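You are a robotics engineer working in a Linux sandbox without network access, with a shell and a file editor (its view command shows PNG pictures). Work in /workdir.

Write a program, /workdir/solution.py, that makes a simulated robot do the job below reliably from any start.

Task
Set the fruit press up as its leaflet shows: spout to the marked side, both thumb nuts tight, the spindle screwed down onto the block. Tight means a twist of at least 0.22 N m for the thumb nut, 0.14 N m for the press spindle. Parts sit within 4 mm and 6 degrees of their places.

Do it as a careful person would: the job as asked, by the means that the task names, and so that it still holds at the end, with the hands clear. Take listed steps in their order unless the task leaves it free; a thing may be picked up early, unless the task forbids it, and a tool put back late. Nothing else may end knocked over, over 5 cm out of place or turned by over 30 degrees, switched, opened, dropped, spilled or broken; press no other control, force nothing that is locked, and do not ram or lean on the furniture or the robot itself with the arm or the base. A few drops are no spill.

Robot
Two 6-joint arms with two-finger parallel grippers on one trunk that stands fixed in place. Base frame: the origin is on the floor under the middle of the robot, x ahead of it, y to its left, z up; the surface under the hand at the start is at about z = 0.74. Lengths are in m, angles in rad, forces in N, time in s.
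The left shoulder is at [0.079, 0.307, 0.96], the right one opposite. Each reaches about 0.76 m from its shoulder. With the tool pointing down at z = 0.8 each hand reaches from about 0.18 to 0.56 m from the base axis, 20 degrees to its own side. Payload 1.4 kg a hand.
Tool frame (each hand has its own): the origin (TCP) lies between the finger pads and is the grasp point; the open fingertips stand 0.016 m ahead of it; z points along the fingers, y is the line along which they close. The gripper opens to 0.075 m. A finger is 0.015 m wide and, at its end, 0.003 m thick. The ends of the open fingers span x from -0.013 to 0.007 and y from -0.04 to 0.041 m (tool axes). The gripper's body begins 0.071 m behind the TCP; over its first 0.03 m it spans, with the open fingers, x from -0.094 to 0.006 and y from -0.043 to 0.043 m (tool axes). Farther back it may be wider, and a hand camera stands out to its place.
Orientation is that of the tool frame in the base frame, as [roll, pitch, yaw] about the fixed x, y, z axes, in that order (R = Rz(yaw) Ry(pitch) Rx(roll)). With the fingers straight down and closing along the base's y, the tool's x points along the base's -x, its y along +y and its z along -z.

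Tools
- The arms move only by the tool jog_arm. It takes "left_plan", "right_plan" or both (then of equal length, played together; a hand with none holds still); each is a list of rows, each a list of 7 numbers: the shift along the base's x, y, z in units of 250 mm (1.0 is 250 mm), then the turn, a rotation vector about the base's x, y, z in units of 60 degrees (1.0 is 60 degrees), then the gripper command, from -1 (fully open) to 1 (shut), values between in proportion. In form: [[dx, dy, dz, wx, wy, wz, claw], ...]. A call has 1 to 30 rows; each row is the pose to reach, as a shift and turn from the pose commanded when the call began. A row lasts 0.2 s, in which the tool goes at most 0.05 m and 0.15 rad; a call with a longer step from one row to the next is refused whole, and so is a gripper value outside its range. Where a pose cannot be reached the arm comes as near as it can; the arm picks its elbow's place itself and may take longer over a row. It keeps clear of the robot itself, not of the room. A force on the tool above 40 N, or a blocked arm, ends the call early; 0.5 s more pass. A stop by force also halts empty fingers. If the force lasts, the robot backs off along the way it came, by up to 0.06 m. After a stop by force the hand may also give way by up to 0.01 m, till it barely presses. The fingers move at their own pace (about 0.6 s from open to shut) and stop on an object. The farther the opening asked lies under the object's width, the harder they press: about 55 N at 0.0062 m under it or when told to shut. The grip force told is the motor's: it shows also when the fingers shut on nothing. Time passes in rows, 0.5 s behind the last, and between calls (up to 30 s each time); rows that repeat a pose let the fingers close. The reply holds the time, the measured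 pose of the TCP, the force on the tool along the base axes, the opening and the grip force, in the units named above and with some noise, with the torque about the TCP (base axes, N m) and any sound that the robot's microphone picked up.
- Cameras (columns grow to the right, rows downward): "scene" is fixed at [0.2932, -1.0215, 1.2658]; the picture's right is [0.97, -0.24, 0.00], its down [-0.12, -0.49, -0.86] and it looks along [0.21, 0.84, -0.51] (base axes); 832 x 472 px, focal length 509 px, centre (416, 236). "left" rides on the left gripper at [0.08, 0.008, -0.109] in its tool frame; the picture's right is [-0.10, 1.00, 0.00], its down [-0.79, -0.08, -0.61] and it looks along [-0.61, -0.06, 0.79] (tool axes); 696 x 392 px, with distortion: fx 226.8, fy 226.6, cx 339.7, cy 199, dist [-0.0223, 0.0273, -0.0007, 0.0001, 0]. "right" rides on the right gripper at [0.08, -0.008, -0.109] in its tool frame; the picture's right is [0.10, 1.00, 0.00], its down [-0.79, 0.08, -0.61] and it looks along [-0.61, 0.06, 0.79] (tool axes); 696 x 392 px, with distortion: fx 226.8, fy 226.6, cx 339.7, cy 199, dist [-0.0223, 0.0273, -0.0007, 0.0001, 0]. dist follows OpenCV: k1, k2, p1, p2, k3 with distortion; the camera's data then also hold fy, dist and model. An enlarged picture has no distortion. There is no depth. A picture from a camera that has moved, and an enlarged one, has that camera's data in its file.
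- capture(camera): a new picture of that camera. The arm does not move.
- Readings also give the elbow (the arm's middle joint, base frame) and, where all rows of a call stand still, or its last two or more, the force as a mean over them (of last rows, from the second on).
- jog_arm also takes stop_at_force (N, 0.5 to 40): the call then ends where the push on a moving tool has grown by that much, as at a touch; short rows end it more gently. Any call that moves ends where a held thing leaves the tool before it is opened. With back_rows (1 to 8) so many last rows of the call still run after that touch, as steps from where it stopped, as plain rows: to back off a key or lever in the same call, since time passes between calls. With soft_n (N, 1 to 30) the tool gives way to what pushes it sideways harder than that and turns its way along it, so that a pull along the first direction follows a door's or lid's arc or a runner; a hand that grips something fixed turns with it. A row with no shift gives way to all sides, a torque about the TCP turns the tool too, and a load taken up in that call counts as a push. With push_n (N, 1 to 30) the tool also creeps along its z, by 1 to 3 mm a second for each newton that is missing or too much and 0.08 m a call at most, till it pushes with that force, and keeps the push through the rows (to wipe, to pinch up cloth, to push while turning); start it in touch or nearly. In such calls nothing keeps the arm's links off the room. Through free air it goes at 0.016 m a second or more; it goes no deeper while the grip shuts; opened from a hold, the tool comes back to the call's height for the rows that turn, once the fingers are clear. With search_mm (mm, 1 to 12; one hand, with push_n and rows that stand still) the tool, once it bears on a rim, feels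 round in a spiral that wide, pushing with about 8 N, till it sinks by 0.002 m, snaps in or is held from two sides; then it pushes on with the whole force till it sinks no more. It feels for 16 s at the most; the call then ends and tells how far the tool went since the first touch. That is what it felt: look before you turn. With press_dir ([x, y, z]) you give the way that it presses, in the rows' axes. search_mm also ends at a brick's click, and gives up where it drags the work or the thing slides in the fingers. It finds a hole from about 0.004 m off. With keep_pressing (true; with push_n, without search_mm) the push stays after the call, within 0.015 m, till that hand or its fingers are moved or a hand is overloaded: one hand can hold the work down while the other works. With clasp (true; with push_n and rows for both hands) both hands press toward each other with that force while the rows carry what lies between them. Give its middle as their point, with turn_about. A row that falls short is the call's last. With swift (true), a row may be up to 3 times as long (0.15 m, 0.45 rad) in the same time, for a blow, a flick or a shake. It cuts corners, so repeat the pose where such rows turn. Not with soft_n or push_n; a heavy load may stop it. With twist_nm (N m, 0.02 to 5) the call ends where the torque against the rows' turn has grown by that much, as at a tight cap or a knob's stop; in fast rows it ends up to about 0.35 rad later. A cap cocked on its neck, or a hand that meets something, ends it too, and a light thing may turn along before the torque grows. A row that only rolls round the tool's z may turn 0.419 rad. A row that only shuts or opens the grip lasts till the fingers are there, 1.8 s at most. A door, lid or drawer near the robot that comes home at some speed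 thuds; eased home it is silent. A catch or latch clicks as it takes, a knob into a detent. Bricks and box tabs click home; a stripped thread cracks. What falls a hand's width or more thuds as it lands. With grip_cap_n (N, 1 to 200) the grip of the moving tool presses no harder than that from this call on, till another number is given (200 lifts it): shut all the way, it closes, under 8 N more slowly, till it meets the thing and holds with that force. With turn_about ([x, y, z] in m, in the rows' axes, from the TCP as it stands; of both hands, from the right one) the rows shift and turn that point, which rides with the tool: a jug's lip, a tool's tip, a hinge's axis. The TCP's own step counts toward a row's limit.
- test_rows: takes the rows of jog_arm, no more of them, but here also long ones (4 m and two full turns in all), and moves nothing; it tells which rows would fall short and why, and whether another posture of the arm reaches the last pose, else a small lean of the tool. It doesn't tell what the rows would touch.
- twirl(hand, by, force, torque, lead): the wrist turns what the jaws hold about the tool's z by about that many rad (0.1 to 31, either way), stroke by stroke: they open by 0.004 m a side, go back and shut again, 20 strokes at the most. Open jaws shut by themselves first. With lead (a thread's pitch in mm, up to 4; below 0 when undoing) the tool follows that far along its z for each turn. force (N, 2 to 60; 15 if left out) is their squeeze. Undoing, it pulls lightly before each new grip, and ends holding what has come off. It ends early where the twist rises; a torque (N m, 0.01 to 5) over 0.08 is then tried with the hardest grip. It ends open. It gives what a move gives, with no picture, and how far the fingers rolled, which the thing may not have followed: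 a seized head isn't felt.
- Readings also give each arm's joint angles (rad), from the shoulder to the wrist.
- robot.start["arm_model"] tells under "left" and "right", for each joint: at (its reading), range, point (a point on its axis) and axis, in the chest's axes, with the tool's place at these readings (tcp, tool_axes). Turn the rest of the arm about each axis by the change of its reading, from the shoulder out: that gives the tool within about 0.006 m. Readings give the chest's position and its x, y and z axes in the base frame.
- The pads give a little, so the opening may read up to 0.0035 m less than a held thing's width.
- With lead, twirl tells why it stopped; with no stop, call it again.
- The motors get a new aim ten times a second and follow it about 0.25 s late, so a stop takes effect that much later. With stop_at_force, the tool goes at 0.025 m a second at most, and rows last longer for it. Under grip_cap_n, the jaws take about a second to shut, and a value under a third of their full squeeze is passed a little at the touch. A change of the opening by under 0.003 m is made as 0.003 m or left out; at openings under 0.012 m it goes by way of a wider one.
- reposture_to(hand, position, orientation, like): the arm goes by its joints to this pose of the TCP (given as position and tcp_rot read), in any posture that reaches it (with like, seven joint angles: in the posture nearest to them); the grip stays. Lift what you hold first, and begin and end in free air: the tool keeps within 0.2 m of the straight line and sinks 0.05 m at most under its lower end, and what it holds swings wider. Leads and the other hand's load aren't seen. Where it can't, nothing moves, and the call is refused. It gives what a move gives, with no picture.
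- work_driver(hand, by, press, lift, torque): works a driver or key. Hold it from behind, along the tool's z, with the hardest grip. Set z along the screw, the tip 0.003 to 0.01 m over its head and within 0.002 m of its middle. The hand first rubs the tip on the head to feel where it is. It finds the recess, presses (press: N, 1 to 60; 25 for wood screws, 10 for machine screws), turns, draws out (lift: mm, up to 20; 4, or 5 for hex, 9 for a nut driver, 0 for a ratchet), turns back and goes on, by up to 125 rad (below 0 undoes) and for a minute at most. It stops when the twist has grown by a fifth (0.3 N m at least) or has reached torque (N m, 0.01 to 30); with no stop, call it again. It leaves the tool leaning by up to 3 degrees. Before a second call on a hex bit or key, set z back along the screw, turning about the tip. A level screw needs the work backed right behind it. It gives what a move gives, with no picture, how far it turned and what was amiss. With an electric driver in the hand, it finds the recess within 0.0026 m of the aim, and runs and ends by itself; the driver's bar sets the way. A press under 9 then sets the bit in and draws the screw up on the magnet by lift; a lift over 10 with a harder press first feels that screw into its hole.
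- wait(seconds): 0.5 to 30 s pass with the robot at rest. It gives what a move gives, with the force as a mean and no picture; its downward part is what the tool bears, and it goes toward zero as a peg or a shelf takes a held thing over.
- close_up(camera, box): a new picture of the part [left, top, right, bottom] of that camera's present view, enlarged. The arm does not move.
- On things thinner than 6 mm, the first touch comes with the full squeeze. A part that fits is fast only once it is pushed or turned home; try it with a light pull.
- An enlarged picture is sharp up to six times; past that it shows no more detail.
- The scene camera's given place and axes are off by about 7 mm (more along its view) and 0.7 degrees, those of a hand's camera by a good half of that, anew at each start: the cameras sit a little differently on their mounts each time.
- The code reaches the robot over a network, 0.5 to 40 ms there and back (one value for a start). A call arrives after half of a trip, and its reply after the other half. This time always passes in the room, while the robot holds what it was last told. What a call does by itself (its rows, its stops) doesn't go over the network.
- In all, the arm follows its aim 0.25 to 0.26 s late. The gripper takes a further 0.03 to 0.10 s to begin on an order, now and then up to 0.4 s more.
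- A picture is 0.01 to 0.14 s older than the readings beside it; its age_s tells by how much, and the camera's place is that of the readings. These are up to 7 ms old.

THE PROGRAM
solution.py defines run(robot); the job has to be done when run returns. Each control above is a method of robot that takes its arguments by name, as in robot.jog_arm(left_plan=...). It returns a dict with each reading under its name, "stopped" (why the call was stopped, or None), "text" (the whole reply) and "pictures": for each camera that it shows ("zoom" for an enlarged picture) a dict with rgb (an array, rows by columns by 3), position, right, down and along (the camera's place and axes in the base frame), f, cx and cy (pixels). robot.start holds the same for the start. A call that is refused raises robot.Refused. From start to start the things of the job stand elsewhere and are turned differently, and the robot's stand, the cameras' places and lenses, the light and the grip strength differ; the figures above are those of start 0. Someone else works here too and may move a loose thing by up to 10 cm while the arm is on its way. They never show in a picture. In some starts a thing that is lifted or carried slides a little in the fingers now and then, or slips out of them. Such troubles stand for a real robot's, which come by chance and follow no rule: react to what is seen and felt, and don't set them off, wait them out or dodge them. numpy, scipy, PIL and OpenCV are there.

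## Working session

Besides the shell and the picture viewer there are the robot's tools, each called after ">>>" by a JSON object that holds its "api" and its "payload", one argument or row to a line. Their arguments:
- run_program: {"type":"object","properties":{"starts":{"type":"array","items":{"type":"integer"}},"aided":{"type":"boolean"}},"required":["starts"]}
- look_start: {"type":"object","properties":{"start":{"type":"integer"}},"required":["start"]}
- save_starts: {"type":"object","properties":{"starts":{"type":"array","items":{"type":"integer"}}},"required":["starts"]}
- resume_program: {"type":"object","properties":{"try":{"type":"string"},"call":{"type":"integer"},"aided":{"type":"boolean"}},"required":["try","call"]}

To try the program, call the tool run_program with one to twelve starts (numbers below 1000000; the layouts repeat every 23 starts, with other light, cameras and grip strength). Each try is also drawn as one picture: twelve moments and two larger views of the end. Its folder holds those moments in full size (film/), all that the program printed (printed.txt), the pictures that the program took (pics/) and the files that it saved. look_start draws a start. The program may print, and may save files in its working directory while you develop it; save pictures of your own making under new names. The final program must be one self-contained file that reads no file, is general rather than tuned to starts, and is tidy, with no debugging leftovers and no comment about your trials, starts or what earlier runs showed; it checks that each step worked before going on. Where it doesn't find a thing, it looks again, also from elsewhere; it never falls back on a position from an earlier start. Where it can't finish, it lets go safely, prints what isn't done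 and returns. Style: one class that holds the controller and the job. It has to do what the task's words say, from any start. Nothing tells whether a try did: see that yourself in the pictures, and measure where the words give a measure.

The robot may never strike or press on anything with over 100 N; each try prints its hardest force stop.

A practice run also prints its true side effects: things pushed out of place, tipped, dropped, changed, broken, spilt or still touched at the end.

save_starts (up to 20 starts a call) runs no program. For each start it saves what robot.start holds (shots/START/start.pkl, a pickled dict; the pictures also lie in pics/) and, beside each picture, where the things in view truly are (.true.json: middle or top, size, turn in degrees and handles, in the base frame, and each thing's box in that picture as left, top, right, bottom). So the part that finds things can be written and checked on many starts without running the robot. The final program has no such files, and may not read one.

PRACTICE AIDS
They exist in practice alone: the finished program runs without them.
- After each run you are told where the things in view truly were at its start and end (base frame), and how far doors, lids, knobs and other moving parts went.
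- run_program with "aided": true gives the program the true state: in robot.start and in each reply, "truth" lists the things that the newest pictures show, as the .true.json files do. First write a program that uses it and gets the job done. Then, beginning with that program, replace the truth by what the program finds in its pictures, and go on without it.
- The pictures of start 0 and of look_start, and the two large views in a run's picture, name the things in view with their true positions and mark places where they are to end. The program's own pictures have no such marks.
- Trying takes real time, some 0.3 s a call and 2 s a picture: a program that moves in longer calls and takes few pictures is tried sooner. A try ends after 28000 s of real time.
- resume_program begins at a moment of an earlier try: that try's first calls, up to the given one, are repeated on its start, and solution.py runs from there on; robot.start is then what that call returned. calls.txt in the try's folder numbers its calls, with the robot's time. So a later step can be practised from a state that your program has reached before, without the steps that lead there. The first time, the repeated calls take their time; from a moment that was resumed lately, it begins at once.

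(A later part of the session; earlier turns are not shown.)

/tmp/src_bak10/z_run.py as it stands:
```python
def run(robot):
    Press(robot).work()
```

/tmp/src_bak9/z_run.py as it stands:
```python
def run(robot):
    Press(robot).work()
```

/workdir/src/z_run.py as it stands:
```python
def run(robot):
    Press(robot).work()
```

>>> {"api": "run_program", "payload": {
  "starts": [63,92,119,102,105,116,98,88,95,57,60,87],
  "aided": true
}}

```text
start 63: the program ran to its end; ended at 1517 s after 1102 calls; force stops 0; side effects: none; picture: runs/038_start63/film.png
truly, at the start (base frame, m): juice pan middle [0.466, 0.184, 0.751], turned -69.0 degrees; slatted press basket middle [0.492, -0.249, 0.782], turned 173.0 degrees; pressing plate middle [0.359, 0.359, 0.754], turned -123.0 degrees; packing block middle [0.611, 0.34, 0.756], turned -110.0 degrees; cross beam middle [0.648, -0.385, 0.751], turned -99.0 degrees; thumb nut middle [0.424, -0.381, 0.793], turned -115.0 degrees; thumb nut middle [0.403, -0.426, 0.793], turned -115.0 degrees; press spindle middle [0.565, -0.443, 0.748], turned -33.0 degrees; spindle rest middle [0.401, -0.431, 0.761], turned -115.0 degrees; press frame middle [0.545, -0.05, 0.833], turned -90.0 degrees
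truly, at the end (base frame, m): juice pan middle [0.528, -0.05, 0.777], turned -90.0 degrees; slatted press basket middle [0.545, -0.05, 0.812], turned -178.0 degrees; pressing plate middle [0.545, -0.049, 0.846], turned -115.0 degrees; packing block middle [0.545, -0.05, 0.86], turned -149.0 degrees; cross beam middle [0.546, -0.051, 0.907], turned 90.0 degrees; thumb nut middle [0.545, -0.138, 0.929], turned -40.0 degrees; thumb nut middle [0.545, 0.038, 0.929], turned -9.0 degrees; press spindle middle [0.546, -0.051, 0.925], turned 116.0 degrees; spindle rest middle [0.401, -0.431, 0.761], turned -115.0 degrees
The press is set up.
real 2422 sim 1517.2 calls 1102 in calls 2266

start 92: the program ran to its end; ended at 932 s after 717 calls; force stops 0; side effects: none; picture: runs/038_start92/film.png
truly, at the start (base frame, m): juice pan middle [0.585, 0.087, 0.751], turned 95.0 degrees; slatted press basket middle [0.268, -0.245, 0.782], turned 64.0 degrees; pressing plate middle [0.386, 0.117, 0.754], turned 71.0 degrees; packing block middle [0.557, 0.216, 0.756], turned -173.0 degrees; cross beam middle [0.598, -0.392, 0.751], turned 86.0 degrees; thumb nut middle [0.458, -0.339, 0.793], turned -67.0 degrees; thumb nut middle [0.478, -0.385, 0.793], turned -67.0 degrees; press spindle middle [0.401, -0.564, 0.748], turned 15.0 degrees; spindle rest middle [0.48, -0.39, 0.761], turned -67.0 degrees; press frame middle [0.495, -0.15, 0.833], turned -90.0 degrees
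truly, at the end (base frame, m): juice pan middle [0.479, -0.149, 0.777], turned -89.0 degrees; slatted press basket middle [0.494, -0.149, 0.812], turned -88.0 degrees; pressing plate middle [0.495, -0.15, 0.846], turned 17.0 degrees; packing block middle [0.495, -0.151, 0.86], turned 140.0 degrees; cross beam middle [0.534, -0.399, 0.751], turned 128.0 degrees; thumb nut middle [0.443, -0.35, 0.793], turned -59.0 degrees; thumb nut middle [0.468, -0.393, 0.793], turned -59.0 degrees; press spindle middle [0.401, -0.564, 0.748], turned 15.0 degrees; spindle rest middle [0.47, -0.397, 0.761], turned -58.0 degrees; clay seedling pot middle [0.05, 0.705, 0.964], turned 0.0 degrees; press frame middle [0.495, -0.15, 0.833], turned -90.0 degrees
Trying again: the pan is not where it was
Giving up: the beam is not to be found. Not done: beam, nut 1, nut 2, spindle.
real 1284 sim 931.8 calls 717 in calls 1085

start 119: the program ran to its end; ended at 1576 s after 1118 calls; force stops 0; side effects: none; picture: runs/038_start119/film.png
truly, at the start (base frame, m): juice pan middle [0.544, 0.128, 0.751], turned -102.0 degrees; slatted press basket middle [0.403, -0.308, 0.782], turned -73.0 degrees; pressing plate middle [0.465, 0.358, 0.754], turned 38.0 degrees; packing block middle [0.389, 0.068, 0.756], turned 151.0 degrees; cross beam middle [0.621, -0.428, 0.751], turned 65.0 degrees; thumb nut middle [0.488, -0.434, 0.793], turned -87.0 degrees; thumb nut middle [0.49, -0.484, 0.793], turned -87.0 degrees; press spindle middle [0.344, -0.46, 0.748], turned 156.0 degrees; press frame middle [0.495, -0.1, 0.833], turned -90.0 degrees; spindle rest middle [0.49, -0.489, 0.761], turned -87.0 degrees; clay seedling pot middle [0.05, 0.755, 0.964], turned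 0.0 degrees
truly, at the end (base frame, m): juice pan middle [0.478, -0.1, 0.777], turned -90.0 degrees; slatted press basket middle [0.495, -0.1, 0.812], turned 20.0 degrees; pressing plate middle [0.496, -0.1, 0.846], turned 39.0 degrees; packing block middle [0.497, -0.1, 0.86], turned 112.0 degrees; cross beam middle [0.495, -0.1, 0.907], turned -90.0 degrees; thumb nut middle [0.495, -0.012, 0.929], turned 94.0 degrees; thumb nut middle [0.495, -0.188, 0.929], turned 36.0 degrees; press spindle middle [0.495, -0.1, 0.925], turned 135.0 degrees; spindle rest middle [0.481, -0.492, 0.761], turned -80.0 degrees; press frame middle [0.495, -0.1, 0.833], turned -90.0 degrees
The press is set up.
real 2554 sim 1576.3 calls 1118 in calls 2382

start 102: the program ran to its end; ended at 2013 s after 1423 calls; force stops 0; side effects: none; picture: runs/038_start102/film.png
truly, at the start (base frame, m): juice pan middle [0.541, 0.076, 0.751], turned 2.0 degrees; slatted press basket middle [0.276, -0.263, 0.782], turned 148.0 degrees; pressing plate middle [0.474, 0.251, 0.754], turned 99.0 degrees; packing block middle [0.378, 0.053, 0.756], turned 78.0 degrees; cross beam middle [0.582, -0.466, 0.751], turned -112.0 degrees; thumb nut middle [0.412, -0.455, 0.793], turned -105.0 degrees; thumb nut middle [0.399, -0.503, 0.793], turned -105.0 degrees; press spindle middle [0.372, -0.601, 0.748], turned 82.0 degrees; press frame middle [0.495, -0.15, 0.833], turned -90.0 degrees; spindle rest middle [0.398, -0.508, 0.761], turned -105.0 degrees; clay seedling pot middle [0.05, 0.705, 0.964], turned 0.0 degrees
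truly, at the end (base frame, m): juice pan middle [0.478, -0.15, 0.777], turned -90.0 degrees; slatted press basket middle [0.495, -0.15, 0.812], turned -49.0 degrees; pressing plate middle [0.495, -0.15, 0.846], turned 110.0 degrees; packing block middle [0.495, -0.15, 0.86], turned 19.0 degrees; cross beam middle [0.494, -0.151, 0.907], turned 90.0 degrees; thumb nut middle [0.495, -0.238, 0.929], turned 55.0 degrees; thumb nut middle [0.495, -0.062, 0.929], turned -8.0 degrees; press spindle middle [0.494, -0.151, 0.937], turned 44.0 degrees; spindle rest middle [0.394, -0.505, 0.761], turned -106.0 degrees; press frame middle [0.495, -0.15, 0.833], turned -90.0 degrees
Trying again: the spindle is not on its thread
Giving up: the spindle is not to be found. Not done: spindle.
real 2835 sim 2012.7 calls 1423 in calls 2557

start 105: the program ran to its end; ended at 1537 s after 1099 calls; force stops 0; side effects: none; picture: runs/038_start105/film.png
truly, at the start (base frame, m): juice pan middle [0.457, 0.167, 0.751], turned -82.0 degrees; slatted press basket middle [0.616, -0.316, 0.782], turned -14.0 degrees; pressing plate middle [0.453, 0.353, 0.754], turned 28.0 degrees; packing block middle [0.674, 0.124, 0.756], turned -26.0 degrees; cross beam middle [0.618, -0.533, 0.751], turned -87.0 degrees; thumb nut middle [0.374, -0.3, 0.793], turned -71.0 degrees; thumb nut middle [0.391, -0.347, 0.793], turned -71.0 degrees; press spindle middle [0.506, -0.329, 0.748], turned 82.0 degrees; spindle rest middle [0.392, -0.352, 0.761], turned -71.0 degrees
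truly, at the end (base frame, m): juice pan middle [0.477, -0.1, 0.777], turned -90.0 degrees; slatted press basket middle [0.495, -0.1, 0.812], turned 6.0 degrees; pressing plate middle [0.495, -0.099, 0.846], turned 33.0 degrees; packing block middle [0.494, -0.098, 0.86], turned -30.0 degrees; cross beam middle [0.496, -0.101, 0.907], turned -90.0 degrees; thumb nut middle [0.495, -0.012, 0.929], turned 110.0 degrees; thumb nut middle [0.495, -0.188, 0.929], turned -9.0 degrees; press spindle middle [0.496, -0.101, 0.925], turned 71.0 degrees; spindle rest middle [0.392, -0.352, 0.761], turned -71.0 degrees
Trying again: stopped in row 7 (left hand): the held thing left the tool; the commanded pose is now the measured one
The press is set up.
real 2482 sim 1537.2 calls 1099 in calls 2318

start 116: the program ran to its end; ended at 1555 s after 1056 calls; force stops 0; side effects: none; picture: runs/038_start116/film.png
truly, at the start (base frame, m): juice pan middle [0.594, 0.182, 0.751], turned -115.0 degrees; slatted press basket middle [0.315, -0.275, 0.782], turned -157.0 degrees; pressing plate middle [0.391, 0.279, 0.754], turned -104.0 degrees; packing block middle [0.257, 0.062, 0.756], turned 93.0 degrees; cross beam middle [0.659, -0.235, 0.751], turned -84.0 degrees; thumb nut middle [0.331, -0.389, 0.793], turned -74.0 degrees; thumb nut middle [0.345, -0.437, 0.793], turned -74.0 degrees; press spindle middle [0.467, -0.442, 0.748], turned 36.0 degrees; spindle rest middle [0.346, -0.442, 0.761], turned -74.0 degrees; press frame middle [0.495, -0.1, 0.833], turned -90.0 degrees
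truly, at the end (base frame, m): juice pan middle [0.479, -0.101, 0.777], turned -90.0 degrees; slatted press basket middle [0.495, -0.1, 0.812], turned -29.0 degrees; pressing plate middle [0.496, -0.099, 0.846], turned 167.0 degrees; packing block middle [0.496, -0.1, 0.86], turned 67.0 degrees; cross beam middle [0.496, -0.101, 0.907], turned -90.0 degrees; thumb nut middle [0.495, -0.012, 0.929], turned 132.0 degrees; thumb nut middle [0.495, -0.188, 0.929], turned 122.0 degrees; press spindle middle [0.496, -0.101, 0.925], turned 83.0 degrees; spindle rest middle [0.346, -0.442, 0.761], turned -74.0 degrees; press frame middle [0.495, -0.1, 0.833], turned -90.0 degrees
Trying again: the pan is not where it was
The press is set up.
real 2416 sim 1555.0 calls 1056 in calls 2249

start 98: the program ran to its end; ended at 1555 s after 1115 calls; force stops 0; side effects: none; picture: runs/038_start98/film.png
truly, at the start (base frame, m): juice pan middle [0.504, 0.068, 0.751], turned -95.0 degrees; slatted press basket middle [0.252, -0.273, 0.782], turned -149.0 degrees; pressing plate middle [0.318, 0.24, 0.754], turned 2.0 degrees; packing block middle [0.475, 0.192, 0.756], turned 83.0 degrees; cross beam middle [0.53, -0.468, 0.751], turned 92.0 degrees; thumb nut middle [0.461, -0.357, 0.793], turned -89.0 degrees; thumb nut middle [0.462, -0.407, 0.793], turned -89.0 degrees; press spindle middle [0.758, -0.42, 0.748], turned -47.0 degrees; spindle rest middle [0.462, -0.412, 0.761], turned -89.0 degrees; press frame middle [0.495, -0.15, 0.833], turned -90.0 degrees
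truly, at the end (base frame, m): juice pan middle [0.479, -0.15, 0.777], turned -90.0 degrees; slatted press basket middle [0.495, -0.151, 0.812], turned 52.0 degrees; pressing plate middle [0.496, -0.151, 0.846], turned -71.0 degrees; packing block middle [0.496, -0.151, 0.86], turned 24.0 degrees; cross beam middle [0.496, -0.151, 0.907], turned 90.0 degrees; thumb nut middle [0.495, -0.238, 0.929], turned 16.0 degrees; thumb nut middle [0.495, -0.062, 0.929], turned 97.0 degrees; press spindle middle [0.496, -0.151, 0.925], turned 64.0 degrees; spindle rest middle [0.462, -0.412, 0.761], turned -89.0 degrees; press frame middle [0.495, -0.15, 0.833], turned -90.0 degrees
The press is set up.
real 2451 sim 1554.7 calls 1115 in calls 2257

start 88: the program ran to its end; ended at 1618 s after 1150 calls; force stops 0; side effects: none; picture: runs/038_start88/film.png
truly, at the start (base frame, m): juice pan middle [0.514, 0.3, 0.751], turned -63.0 degrees; slatted press basket middle [0.667, -0.15, 0.782], turned -179.0 degrees; pressing plate middle [0.5, 0.531, 0.754], turned -180.0 degrees; packing block middle [0.355, 0.08, 0.756], turned 135.0 degrees; cross beam middle [0.607, -0.339, 0.751], turned 122.0 degrees; thumb nut middle [0.474, -0.19, 0.793], turned -111.0 degrees; thumb nut middle [0.456, -0.236, 0.793], turned -111.0 degrees; press spindle middle [0.32, -0.334, 0.748], turned 113.0 degrees; spindle rest middle [0.454, -0.241, 0.761], turned -111.0 degrees; press frame middle [0.545, 0.05, 0.833], turned -90.0 degrees
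truly, at the end (base frame, m): juice pan middle [0.529, 0.05, 0.777], turned -90.0 degrees; slatted press basket middle [0.545, 0.05, 0.812], turned 171.0 degrees; pressing plate middle [0.543, 0.051, 0.846], turned 104.0 degrees; packing block middle [0.544, 0.051, 0.86], turned -158.0 degrees; cross beam middle [0.546, 0.051, 0.907], turned -90.0 degrees; thumb nut middle [0.545, 0.138, 0.929], turned 19.0 degrees; thumb nut middle [0.545, -0.038, 0.929], turned 47.0 degrees; press spindle middle [0.546, 0.051, 0.925], turned 96.0 degrees; spindle rest middle [0.454, -0.241, 0.761], turned -111.0 degrees
Trying again: stopped in row 6 (right hand): the held thing left the tool; the commanded pose is now the measured one
The press is set up.
real 2586 sim 1617.7 calls 1150 in calls 2408

start 95: the program ran to its end; ended at 1752 s after 1234 calls; force stops 5, the hardest at 40 N; side effects: none; picture: runs/038_start95/film.png
truly, at the start (base frame, m): juice pan middle [0.295, 0.297, 0.751], turned 125.0 degrees; slatted press basket middle [0.572, -0.16, 0.782], turned -126.0 degrees; pressing plate middle [0.453, 0.484, 0.754], turned -131.0 degrees; packing block middle [0.704, 0.29, 0.756], turned 38.0 degrees; cross beam middle [0.603, -0.337, 0.751], turned 173.0 degrees; thumb nut middle [0.346, -0.253, 0.793], turned -75.0 degrees; thumb nut middle [0.359, -0.302, 0.793], turned -75.0 degrees; press spindle middle [0.252, -0.03, 0.748], turned -115.0 degrees; spindle rest middle [0.36, -0.306, 0.761], turned -75.0 degrees; press frame middle [0.495, 0.05, 0.833], turned -90.0 degrees
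truly, at the end (base frame, m): juice pan middle [0.478, 0.05, 0.777], turned -90.0 degrees; slatted press basket middle [0.495, 0.049, 0.812], turned -113.0 degrees; pressing plate middle [0.494, 0.05, 0.846], turned -150.0 degrees; packing block middle [0.494, 0.05, 0.86], turned 22.0 degrees; cross beam middle [0.495, 0.051, 0.907], turned -91.0 degrees; thumb nut middle [0.495, 0.138, 0.929], turned 58.0 degrees; thumb nut middle [0.495, -0.038, 0.929], turned -6.0 degrees; press spindle middle [0.495, 0.051, 0.925], turned 111.0 degrees; spindle rest middle [0.36, -0.306, 0.761], turned -75.0 degrees
Trying again: the block is not where it was
Trying again: stopped in row 8 (right hand): the force on the tool passed its limit at 40 N (the readings are from after the stop); the commanded pose
Trying again: stopped in row 1 (right hand): the force on the tool passed its limit at 40 N (the readings are from after the stop); the commanded pose
Trying again: stopped in row 4 (right hand): the force on the tool passed its limit at 40 N (the readings are from after the stop); the commanded pose
Trying again: stopped in row 1 (right hand): the force on the tool passed its limit at 40 N (the readings are from after the stop); the commanded pose
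Trying again: stopped in row 4 (right hand): the force on the tool passed its limit at 40 N (the readings are from after the stop); the commanded pose
The press is set up.
real 2713 sim 1752.3 calls 1234 in calls 2509

start 57: the program ran to its end; ended at 1484 s after 1049 calls; force stops 0; side effects: none; picture: runs/038_start57/film.png
truly, at the start (base frame, m): juice pan middle [0.382, 0.234, 0.751], turned -95.0 degrees; slatted press basket middle [0.541, -0.252, 0.782], turned -94.0 degrees; pressing plate middle [0.392, 0.401, 0.754], turned -109.0 degrees; packing block middle [0.586, 0.307, 0.756], turned -178.0 degrees; cross beam middle [0.337, -0.287, 0.751], turned 107.0 degrees; thumb nut middle [0.427, -0.337, 0.793], turned -88.0 degrees; thumb nut middle [0.428, -0.387, 0.793], turned -88.0 degrees; press spindle middle [0.537, -0.377, 0.748], turned 107.0 degrees; press frame middle [0.495, 0.0, 0.833], turned -90.0 degrees; spindle rest middle [0.429, -0.392, 0.761], turned -88.0 degrees
truly, at the end (base frame, m): juice pan middle [0.479, -0.001, 0.777], turned -90.0 degrees; slatted press basket middle [0.495, -0.001, 0.812], turned -44.0 degrees; pressing plate middle [0.494, -0.001, 0.846], turned 142.0 degrees; packing block middle [0.494, 0.0, 0.86], turned 110.0 degrees; cross beam middle [0.494, -0.001, 0.907], turned -90.0 degrees; thumb nut middle [0.495, 0.088, 0.929], turned 101.0 degrees; thumb nut middle [0.495, -0.088, 0.929], turned 5.0 degrees; press spindle middle [0.494, -0.001, 0.925], turned 89.0 degrees; spindle rest middle [0.429, -0.392, 0.761], turned -88.0 degrees
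The press is set up.
real 2368 sim 1483.8 calls 1049 in calls 2191

start 60: the program ran to its end; ended at 1550 s after 1121 calls; force stops 0; side effects: none; picture: runs/038_start60/film.png
truly, at the start (base frame, m): juice pan middle [0.48, 0.215, 0.751], turned 20.0 degrees; slatted press basket middle [0.246, -0.236, 0.782], turned -101.0 degrees; pressing plate middle [0.401, 0.387, 0.754], turned -93.0 degrees; packing block middle [0.669, 0.071, 0.756], turned 76.0 degrees; cross beam middle [0.578, -0.302, 0.751], turned 115.0 degrees; thumb nut middle [0.378, -0.355, 0.793], turned -84.0 degrees; thumb nut middle [0.383, -0.404, 0.793], turned -84.0 degrees; press spindle middle [0.587, -0.495, 0.748], turned 163.0 degrees; press frame middle [0.495, -0.05, 0.833], turned -90.0 degrees; spindle rest middle [0.384, -0.409, 0.761], turned -84.0 degrees
truly, at the end (base frame, m): juice pan middle [0.478, -0.05, 0.777], turned -90.0 degrees; slatted press basket middle [0.495, -0.05, 0.812], turned 117.0 degrees; pressing plate middle [0.495, -0.05, 0.846], turned 155.0 degrees; packing block middle [0.495, -0.05, 0.86], turned 82.0 degrees; cross beam middle [0.496, -0.051, 0.907], turned -90.0 degrees; thumb nut middle [0.495, -0.138, 0.929], turned -23.0 degrees; thumb nut middle [0.495, 0.038, 0.929], turned 114.0 degrees; press spindle middle [0.496, -0.051, 0.925], turned 93.0 degrees; spindle rest middle [0.384, -0.409, 0.761], turned -84.0 degrees
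The press is set up.
real 2487 sim 1550.2 calls 1121 in calls 2320

start 87: the program ran to its end; ended at 1515 s after 1098 calls; force stops 0; side effects: none; picture: runs/038_start87/film.png
truly, at the start (base frame, m): juice pan middle [0.56, 0.172, 0.751], turned -179.0 degrees; slatted press basket middle [0.431, -0.258, 0.782], turned -102.0 degrees; pressing plate middle [0.414, 0.285, 0.754], turned -76.0 degrees; packing block middle [0.544, 0.298, 0.756], turned -90.0 degrees; cross beam middle [0.644, -0.367, 0.751], turned 170.0 degrees; thumb nut middle [0.435, -0.36, 0.793], turned -84.0 degrees; thumb nut middle [0.44, -0.41, 0.793], turned -84.0 degrees; press spindle middle [0.404, -0.559, 0.748], turned -120.0 degrees; press frame middle [0.495, -0.05, 0.833], turned -90.0 degrees; spindle rest middle [0.44, -0.415, 0.761], turned -84.0 degrees
truly, at the end (base frame, m): juice pan middle [0.48, -0.05, 0.777], turned -90.0 degrees; slatted press basket middle [0.495, -0.05, 0.812], turned -109.0 degrees; pressing plate middle [0.495, -0.049, 0.846], turned -63.0 degrees; packing block middle [0.494, -0.05, 0.86], turned -84.0 degrees; cross beam middle [0.495, -0.049, 0.907], turned -90.0 degrees; thumb nut middle [0.495, 0.038, 0.929], turned 103.0 degrees; thumb nut middle [0.495, -0.138, 0.929], turned 13.0 degrees; press spindle middle [0.495, -0.049, 0.925], turned 86.0 degrees; spindle rest middle [0.44, -0.415, 0.761], turned -84.0 degrees
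The press is set up.
real 2458 sim 1514.9 calls 1098 in calls 2268
```

```bash
cd /workdir; sed -n '/INSTALL beam/,$p' runs/038_start92/dev.txt | grep -v " lead " | cut -c1-150 | head -34; echo ======; sed -n '/INSTALL spindle/,$p' runs/038_start102/dev.txt | grep -v " lead " | grep -A16 "seated spindle" | cut -c1-170
```

```text
INSTALL beam
[450 532s] plan beam left cost inf final tilt 30 heading -95 at [-0.06  -0.     0.012]
[450 532s] tows 82 (np.float64(12.964333649756831), 'right')
[453 540s] look right beam 0.89 [-1.1, -0.5, 0.4, 0.0, -0.0, -0.1] vs true [0.0, -0.9, -1.3, -0.4, -0.2, 179.3]
[455 542s] look right beam 0.87 [0.3, 2.2, -0.4, 0.0, -0.0, 0.3] vs true [0.3, 1.3, -1.7, -0.4, -0.2, 179.6]
[459 546s] towing [ 0.6356 -0.3304  0.7588]
[465 556s] towed [ 0.5681 -0.324   0.7663] [4.3, 0.4, 6.1] [ 0.5592 -0.3968  0.7382] -66.1197
[471 566s] scan right beam 0.89 0.57 [ 0.5337 -0.3952  0.7389] vs true [1.0, 1.7, -1.1, -0.2, -0.3, 179.8]
[475 575s] scan left beam 0.82 0.73 [ 0.5324 -0.3992  0.7397] vs true [-0.4, -2.2, -0.3, 0.5, 0.8, 179.5]
[478 580s] scan left beam 0.74 0.81 [ 0.5345 -0.395   0.7383] vs true [1.8, 2.0, -1.7, 0.4, 0.1, 179.8]
[479 580s] scan left beam 0.41 0.98 [ 0.4133 -0.1037  0.7735] 
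[480 580s] scan left beam 0.67 0.94 [ 0.5169 -0.367   0.755 ] vs true [-15.8, 29.9, 15.0, 1.0, -1.1, 179.8]
[483 583s] scan right beam 0.5 0.8 [ 0.4233 -0.1525  0.7541] vs true [-109.0, 244.7, 14.1, -0.3, -0.0, 142.1]
[484 583s] scan right beam 0.92 0.4 [ 0.5338 -0.3967  0.7401] vs true [1.1, 0.2, 0.1, 0.1, -0.0, -180.0]
[485 583s] scan right beam 0.34 0.93 [ 0.4151 -0.1303  0.765 ] 
[488 587s] scan left beam 0.89 0.79 [ 0.5325 -0.398   0.7401] vs true [-0.3, -1.0, 0.1, 0.1, 0.1, 179.7]
[489 587s] scan left beam 0.52 0.78 [ 0.4252 -0.1356  0.7577] vs true [-107.1, 261.6, 17.7, 0.1, -0.6, 142.2]
[490 587s] scan left beam 0.48 0.98 [ 0.5056 -0.3479  0.7683] 
[493 591s] scan right beam 0.41 0.92 [ 0.421  -0.1754  0.7644] 
[494 591s] scan right beam 0.93 0.57 [ 0.5332 -0.3974  0.7392] vs true [0.5, -0.5, -0.8, 0.0, -0.1, 179.8]
[495 591s] scan right beam 0.51 0.79 [ 0.4253 -0.1517  0.7561] vs true [-107.1, 245.5, 16.1, -0.4, 0.2, 141.9]
[498 594s] scan left beam 0.43 0.91 [ 0.4271 -0.1083  0.7711] 
[499 594s] scan left beam 0.41 0.21 [ 0.4652 -0.2923  0.7395] 
[500 594s] scan left beam 0.38 0.28 [ 0.4541 -0.2566  0.7651] 
[503 598s] scan right beam 0.51 0.22 [ 0.4541 -0.165   0.7646] vs true [-78.2, 232.1, 24.6, 0.0, 0.1, 29.2]
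[504 598s] scan right beam 0.94 0.6 [ 0.5321 -0.3981  0.7394] vs true [-0.7, -1.1, -0.6, 0.0, -0.1, 179.6]
[505 598s] scan right beam 0.3 0.49 [ 0.495  -0.0709  0.7654] 
[510 604s] scan right beam 0.3 0.93 [ 0.4215 -0.1932  0.7628] 
[511 604s] scan right beam 0.92 0.3 [ 0.5331 -0.3979  0.7404] vs true [0.3, -0.9, 0.4, -0.1, 0.0, 179.8]
[512 604s] scan right beam 0.45 0.17 [ 0.4952 -0.109   0.7635] 
[515 609s] scan left beam 0.55 0.98 [ 0.5134 -0.36    0.7611] vs true [-19.3, 37.0, 21.1, 0.2, -0.5, 179.7]
[518 612s] scan right beam 0.9 0.53 [ 0.5338 -0.3973  0.7401] vs true [1.0, -0.3, 0.1, -0.1, 0.0, 180.0]
[519 612s] scan right beam 0.48 0.79 [ 0.42   -0.1515  0.7641] 
[520 612s] scan right beam 0.25 0.38 [ 0.4583 -0.139   0.7642] 
======
[1151 1611s] seated spindle ([0.2, 0.9, 2.0, 0.4, -0.0, 0.5], 'vs true [0.6, 0.1, 1.0, 0.4, -0.1, 20.3]', 'z', 0.15)
[1151 1611s] sweep spindle (np.float64(1.6734243236405737), 'right', np.float64(0.7853981633974483), np.float64(-0.6108652381980153), np.float64(1.832595714594046))
[1154 1622s] look right spindle 0.5 [-1.3, -0.2, -2.3, -0.8, 1.3, 5.2] vs true [-0.8, -0.1, -1.4, -0.1, 1.3, 25.4]
[1156 1624s] look right spindle 0.42 [0.7, 0.1, -0.6, -1.2, 2.5, -2.2] vs true [0.4, 0.1, -1.9, -0.6, 2.7, 23.3]
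Trying again: the spindle is not on its thread
[1161 1631s] look right spindle 0.45 [2.2, 1.2, 0.5, 1.0, -1.2, -0.2] vs true [1.9, 1.3, -0.9, 0.7, -1.4, 25.2]
[1163 1636s] look right spindle 0.52 [-0.9, -2.4, -0.1, -2.3, 0.5, 0.4] vs true [1.0, -1.1, -1.1, -1.5, -0.4, 25.6]
[1166 1643s] look left spindle 0.48 [5.8, -0.9, 2.2, 0.5, -3.2, -3.1] vs true [6.8, -2.1, 1.1, -1.7, -3.7, 22.5]
[1169 1650s] look right spindle 0.58 [-2.6, 3.8, -1.4, 1.2, 1.6, 2.0] vs true [4.2, 1.8, -0.3, -0.2, -2.3, 24.5]
[1171 1654s] look right spindle 0.57 [-2.4, -0.1, 0.3, 2.2, 1.6, -4.5] vs true [1.8, 1.7, 0.0, 2.2, -1.2, 20.0]
[1174 1663s] look left spindle 0.63 [-1.0, -5.4, 1.3, -6.1, 0.6, 1.3] vs true [0.9, -3.7, 1.3, -3.7, 0.5, 21.3]
[1181 1677s] scan left spindle 0.32 0.96 [ 0.8892 -0.9447  0.7528] 
[1182 1677s] scan left spindle 0.29 1.0 [ 0.6626 -0.9503  0.7444] 
[1183 1677s] scan left spindle 0.47 0.29 [ 0.5216 -0.9593  0.7473] 
[1186 1682s] scan left spindle 0.37 0.67 [ 0.8018 -0.49    0.7409] 
[1187 1682s] scan left spindle 0.29 1.0 [ 0.9979 -0.7689  0.7437] 
[1188 1682s] scan left spindle 0.21 1.0 [0.8143 0.5343 0.7434] 
```

```bash
cd /workdir; grep -n -B7 -m2 "stopped: " runs/038_start95/dev.txt | cut -c1-150; grep -n -E "stopped: |INSTALL" runs/038_start95/dev.txt | cut -c1-60
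```

```text
380-[498 560s] lead right True 0.0301
381-[499 562s] lead right True 0.037
382-[501 563s] hold right beam 0.87 [0.4, -0.0, 0.8, -0.0, -1.2, -0.1] 
383-[501 563s] plan beam right cost 3.02 final tilt 29 heading 90 at 
384-[502 568s] lead right True 0.0213
385-[503 570s] lead right True 0.0211
386-[505 573s] lead right True 0.0349
387:  [506] stopped: stopped in row 8 (right hand): the force on the tool passed its limit at 40 N (the readings are from after the stop); the command
388-Trying again: stopped in row 8 (right hand): the force on the tool passed its limit at 40 N (the readings are from after the stop); the commanded 
389-[507 575s] hold right beam 0.84 [0.2, -0.4, -2.6, -2.2, -0.1, -0.1] 
390-[507 575s] plan beam right cost 2.13 final tilt 31 heading 90 at 
391:  [508] stopped: stopped in row 1 (right hand): the force on the tool passed its limit at 40 N (the readings are from after the stop); the command
69:INSTALL pan
146:INSTALL basket
210:INSTALL plate
286:INSTALL block
375:INSTALL beam
387:  [506] stopped: stopped in row 8 (right hand): the forc
391:  [508] stopped: stopped in row 1 (right hand): the forc
404:  [519] stopped: stopped in row 4 (right hand): the forc
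444:  [570] stopped: stopped in row 1 (right hand): the forc
449:  [573] stopped: stopped in row 4 (right hand): the forc
514:INSTALL nut 1
630:  [830] stopped: stopped in row 9 (left hand): the torqu
644:INSTALL nut 2
754:  [1015] stopped: stopped in row 23 (right hand): the to
777:INSTALL spindle
891:  [1224] stopped: stopped in row 3 (left hand): the torq
```

```bash
cd /workdir; ls; wc -l src/*; cat dev/build.sh; diff -r src /tmp/src_bak10 && echo same
```

```text
dev
pics
runs
shots
solution.py
src
start0
   219 src/a_geometry.py
    88 src/b_parts.py
   148 src/c_arm.py
   234 src/d_vision.py
   116 src/e_grips.py
   220 src/f_hands.py
   174 src/g_sight.py
   173 src/h_find.py
   400 src/i_move.py
   109 src/k_screw.py
    36 src/m_job.py
     2 src/z_run.py
  1919 total
#!/bin/bash
# build.sh [experiment]
cd /workdir; python - "$@" <<'P'
import glob,sys,os
out=''
for f in sorted(glob.glob('src/*.py')):
    s=open(f).read().rstrip('\n')+'\n'
    if len(sys.argv)>1 and f.endswith('z_run.py'): continue
    out+=('' if not out else '\n' if s.startswith('    ') else '\n\n')+s
if len(sys.argv)==1:
    import re
    out=re.sub(r'\n    def note\(self, \*items\):\n        pass\n','',out); out=re.sub(r'(?m)^ +self\.note\(.*\n','',out)
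if len(sys.argv)>1:
    out+=open('dev/hook.py').read()
    out+='SNAP=%r\n'%(open(os.environ['SNAP'],'rb').read() if os.environ.get('SNAP') else None)
    for a in sys.argv[1:]: out+=open(f'dev/{a}.py').read()
open('solution.py','w').write(out); compile(out,'s','exec'); print(out.count('\n'),'lines')
P
same
```

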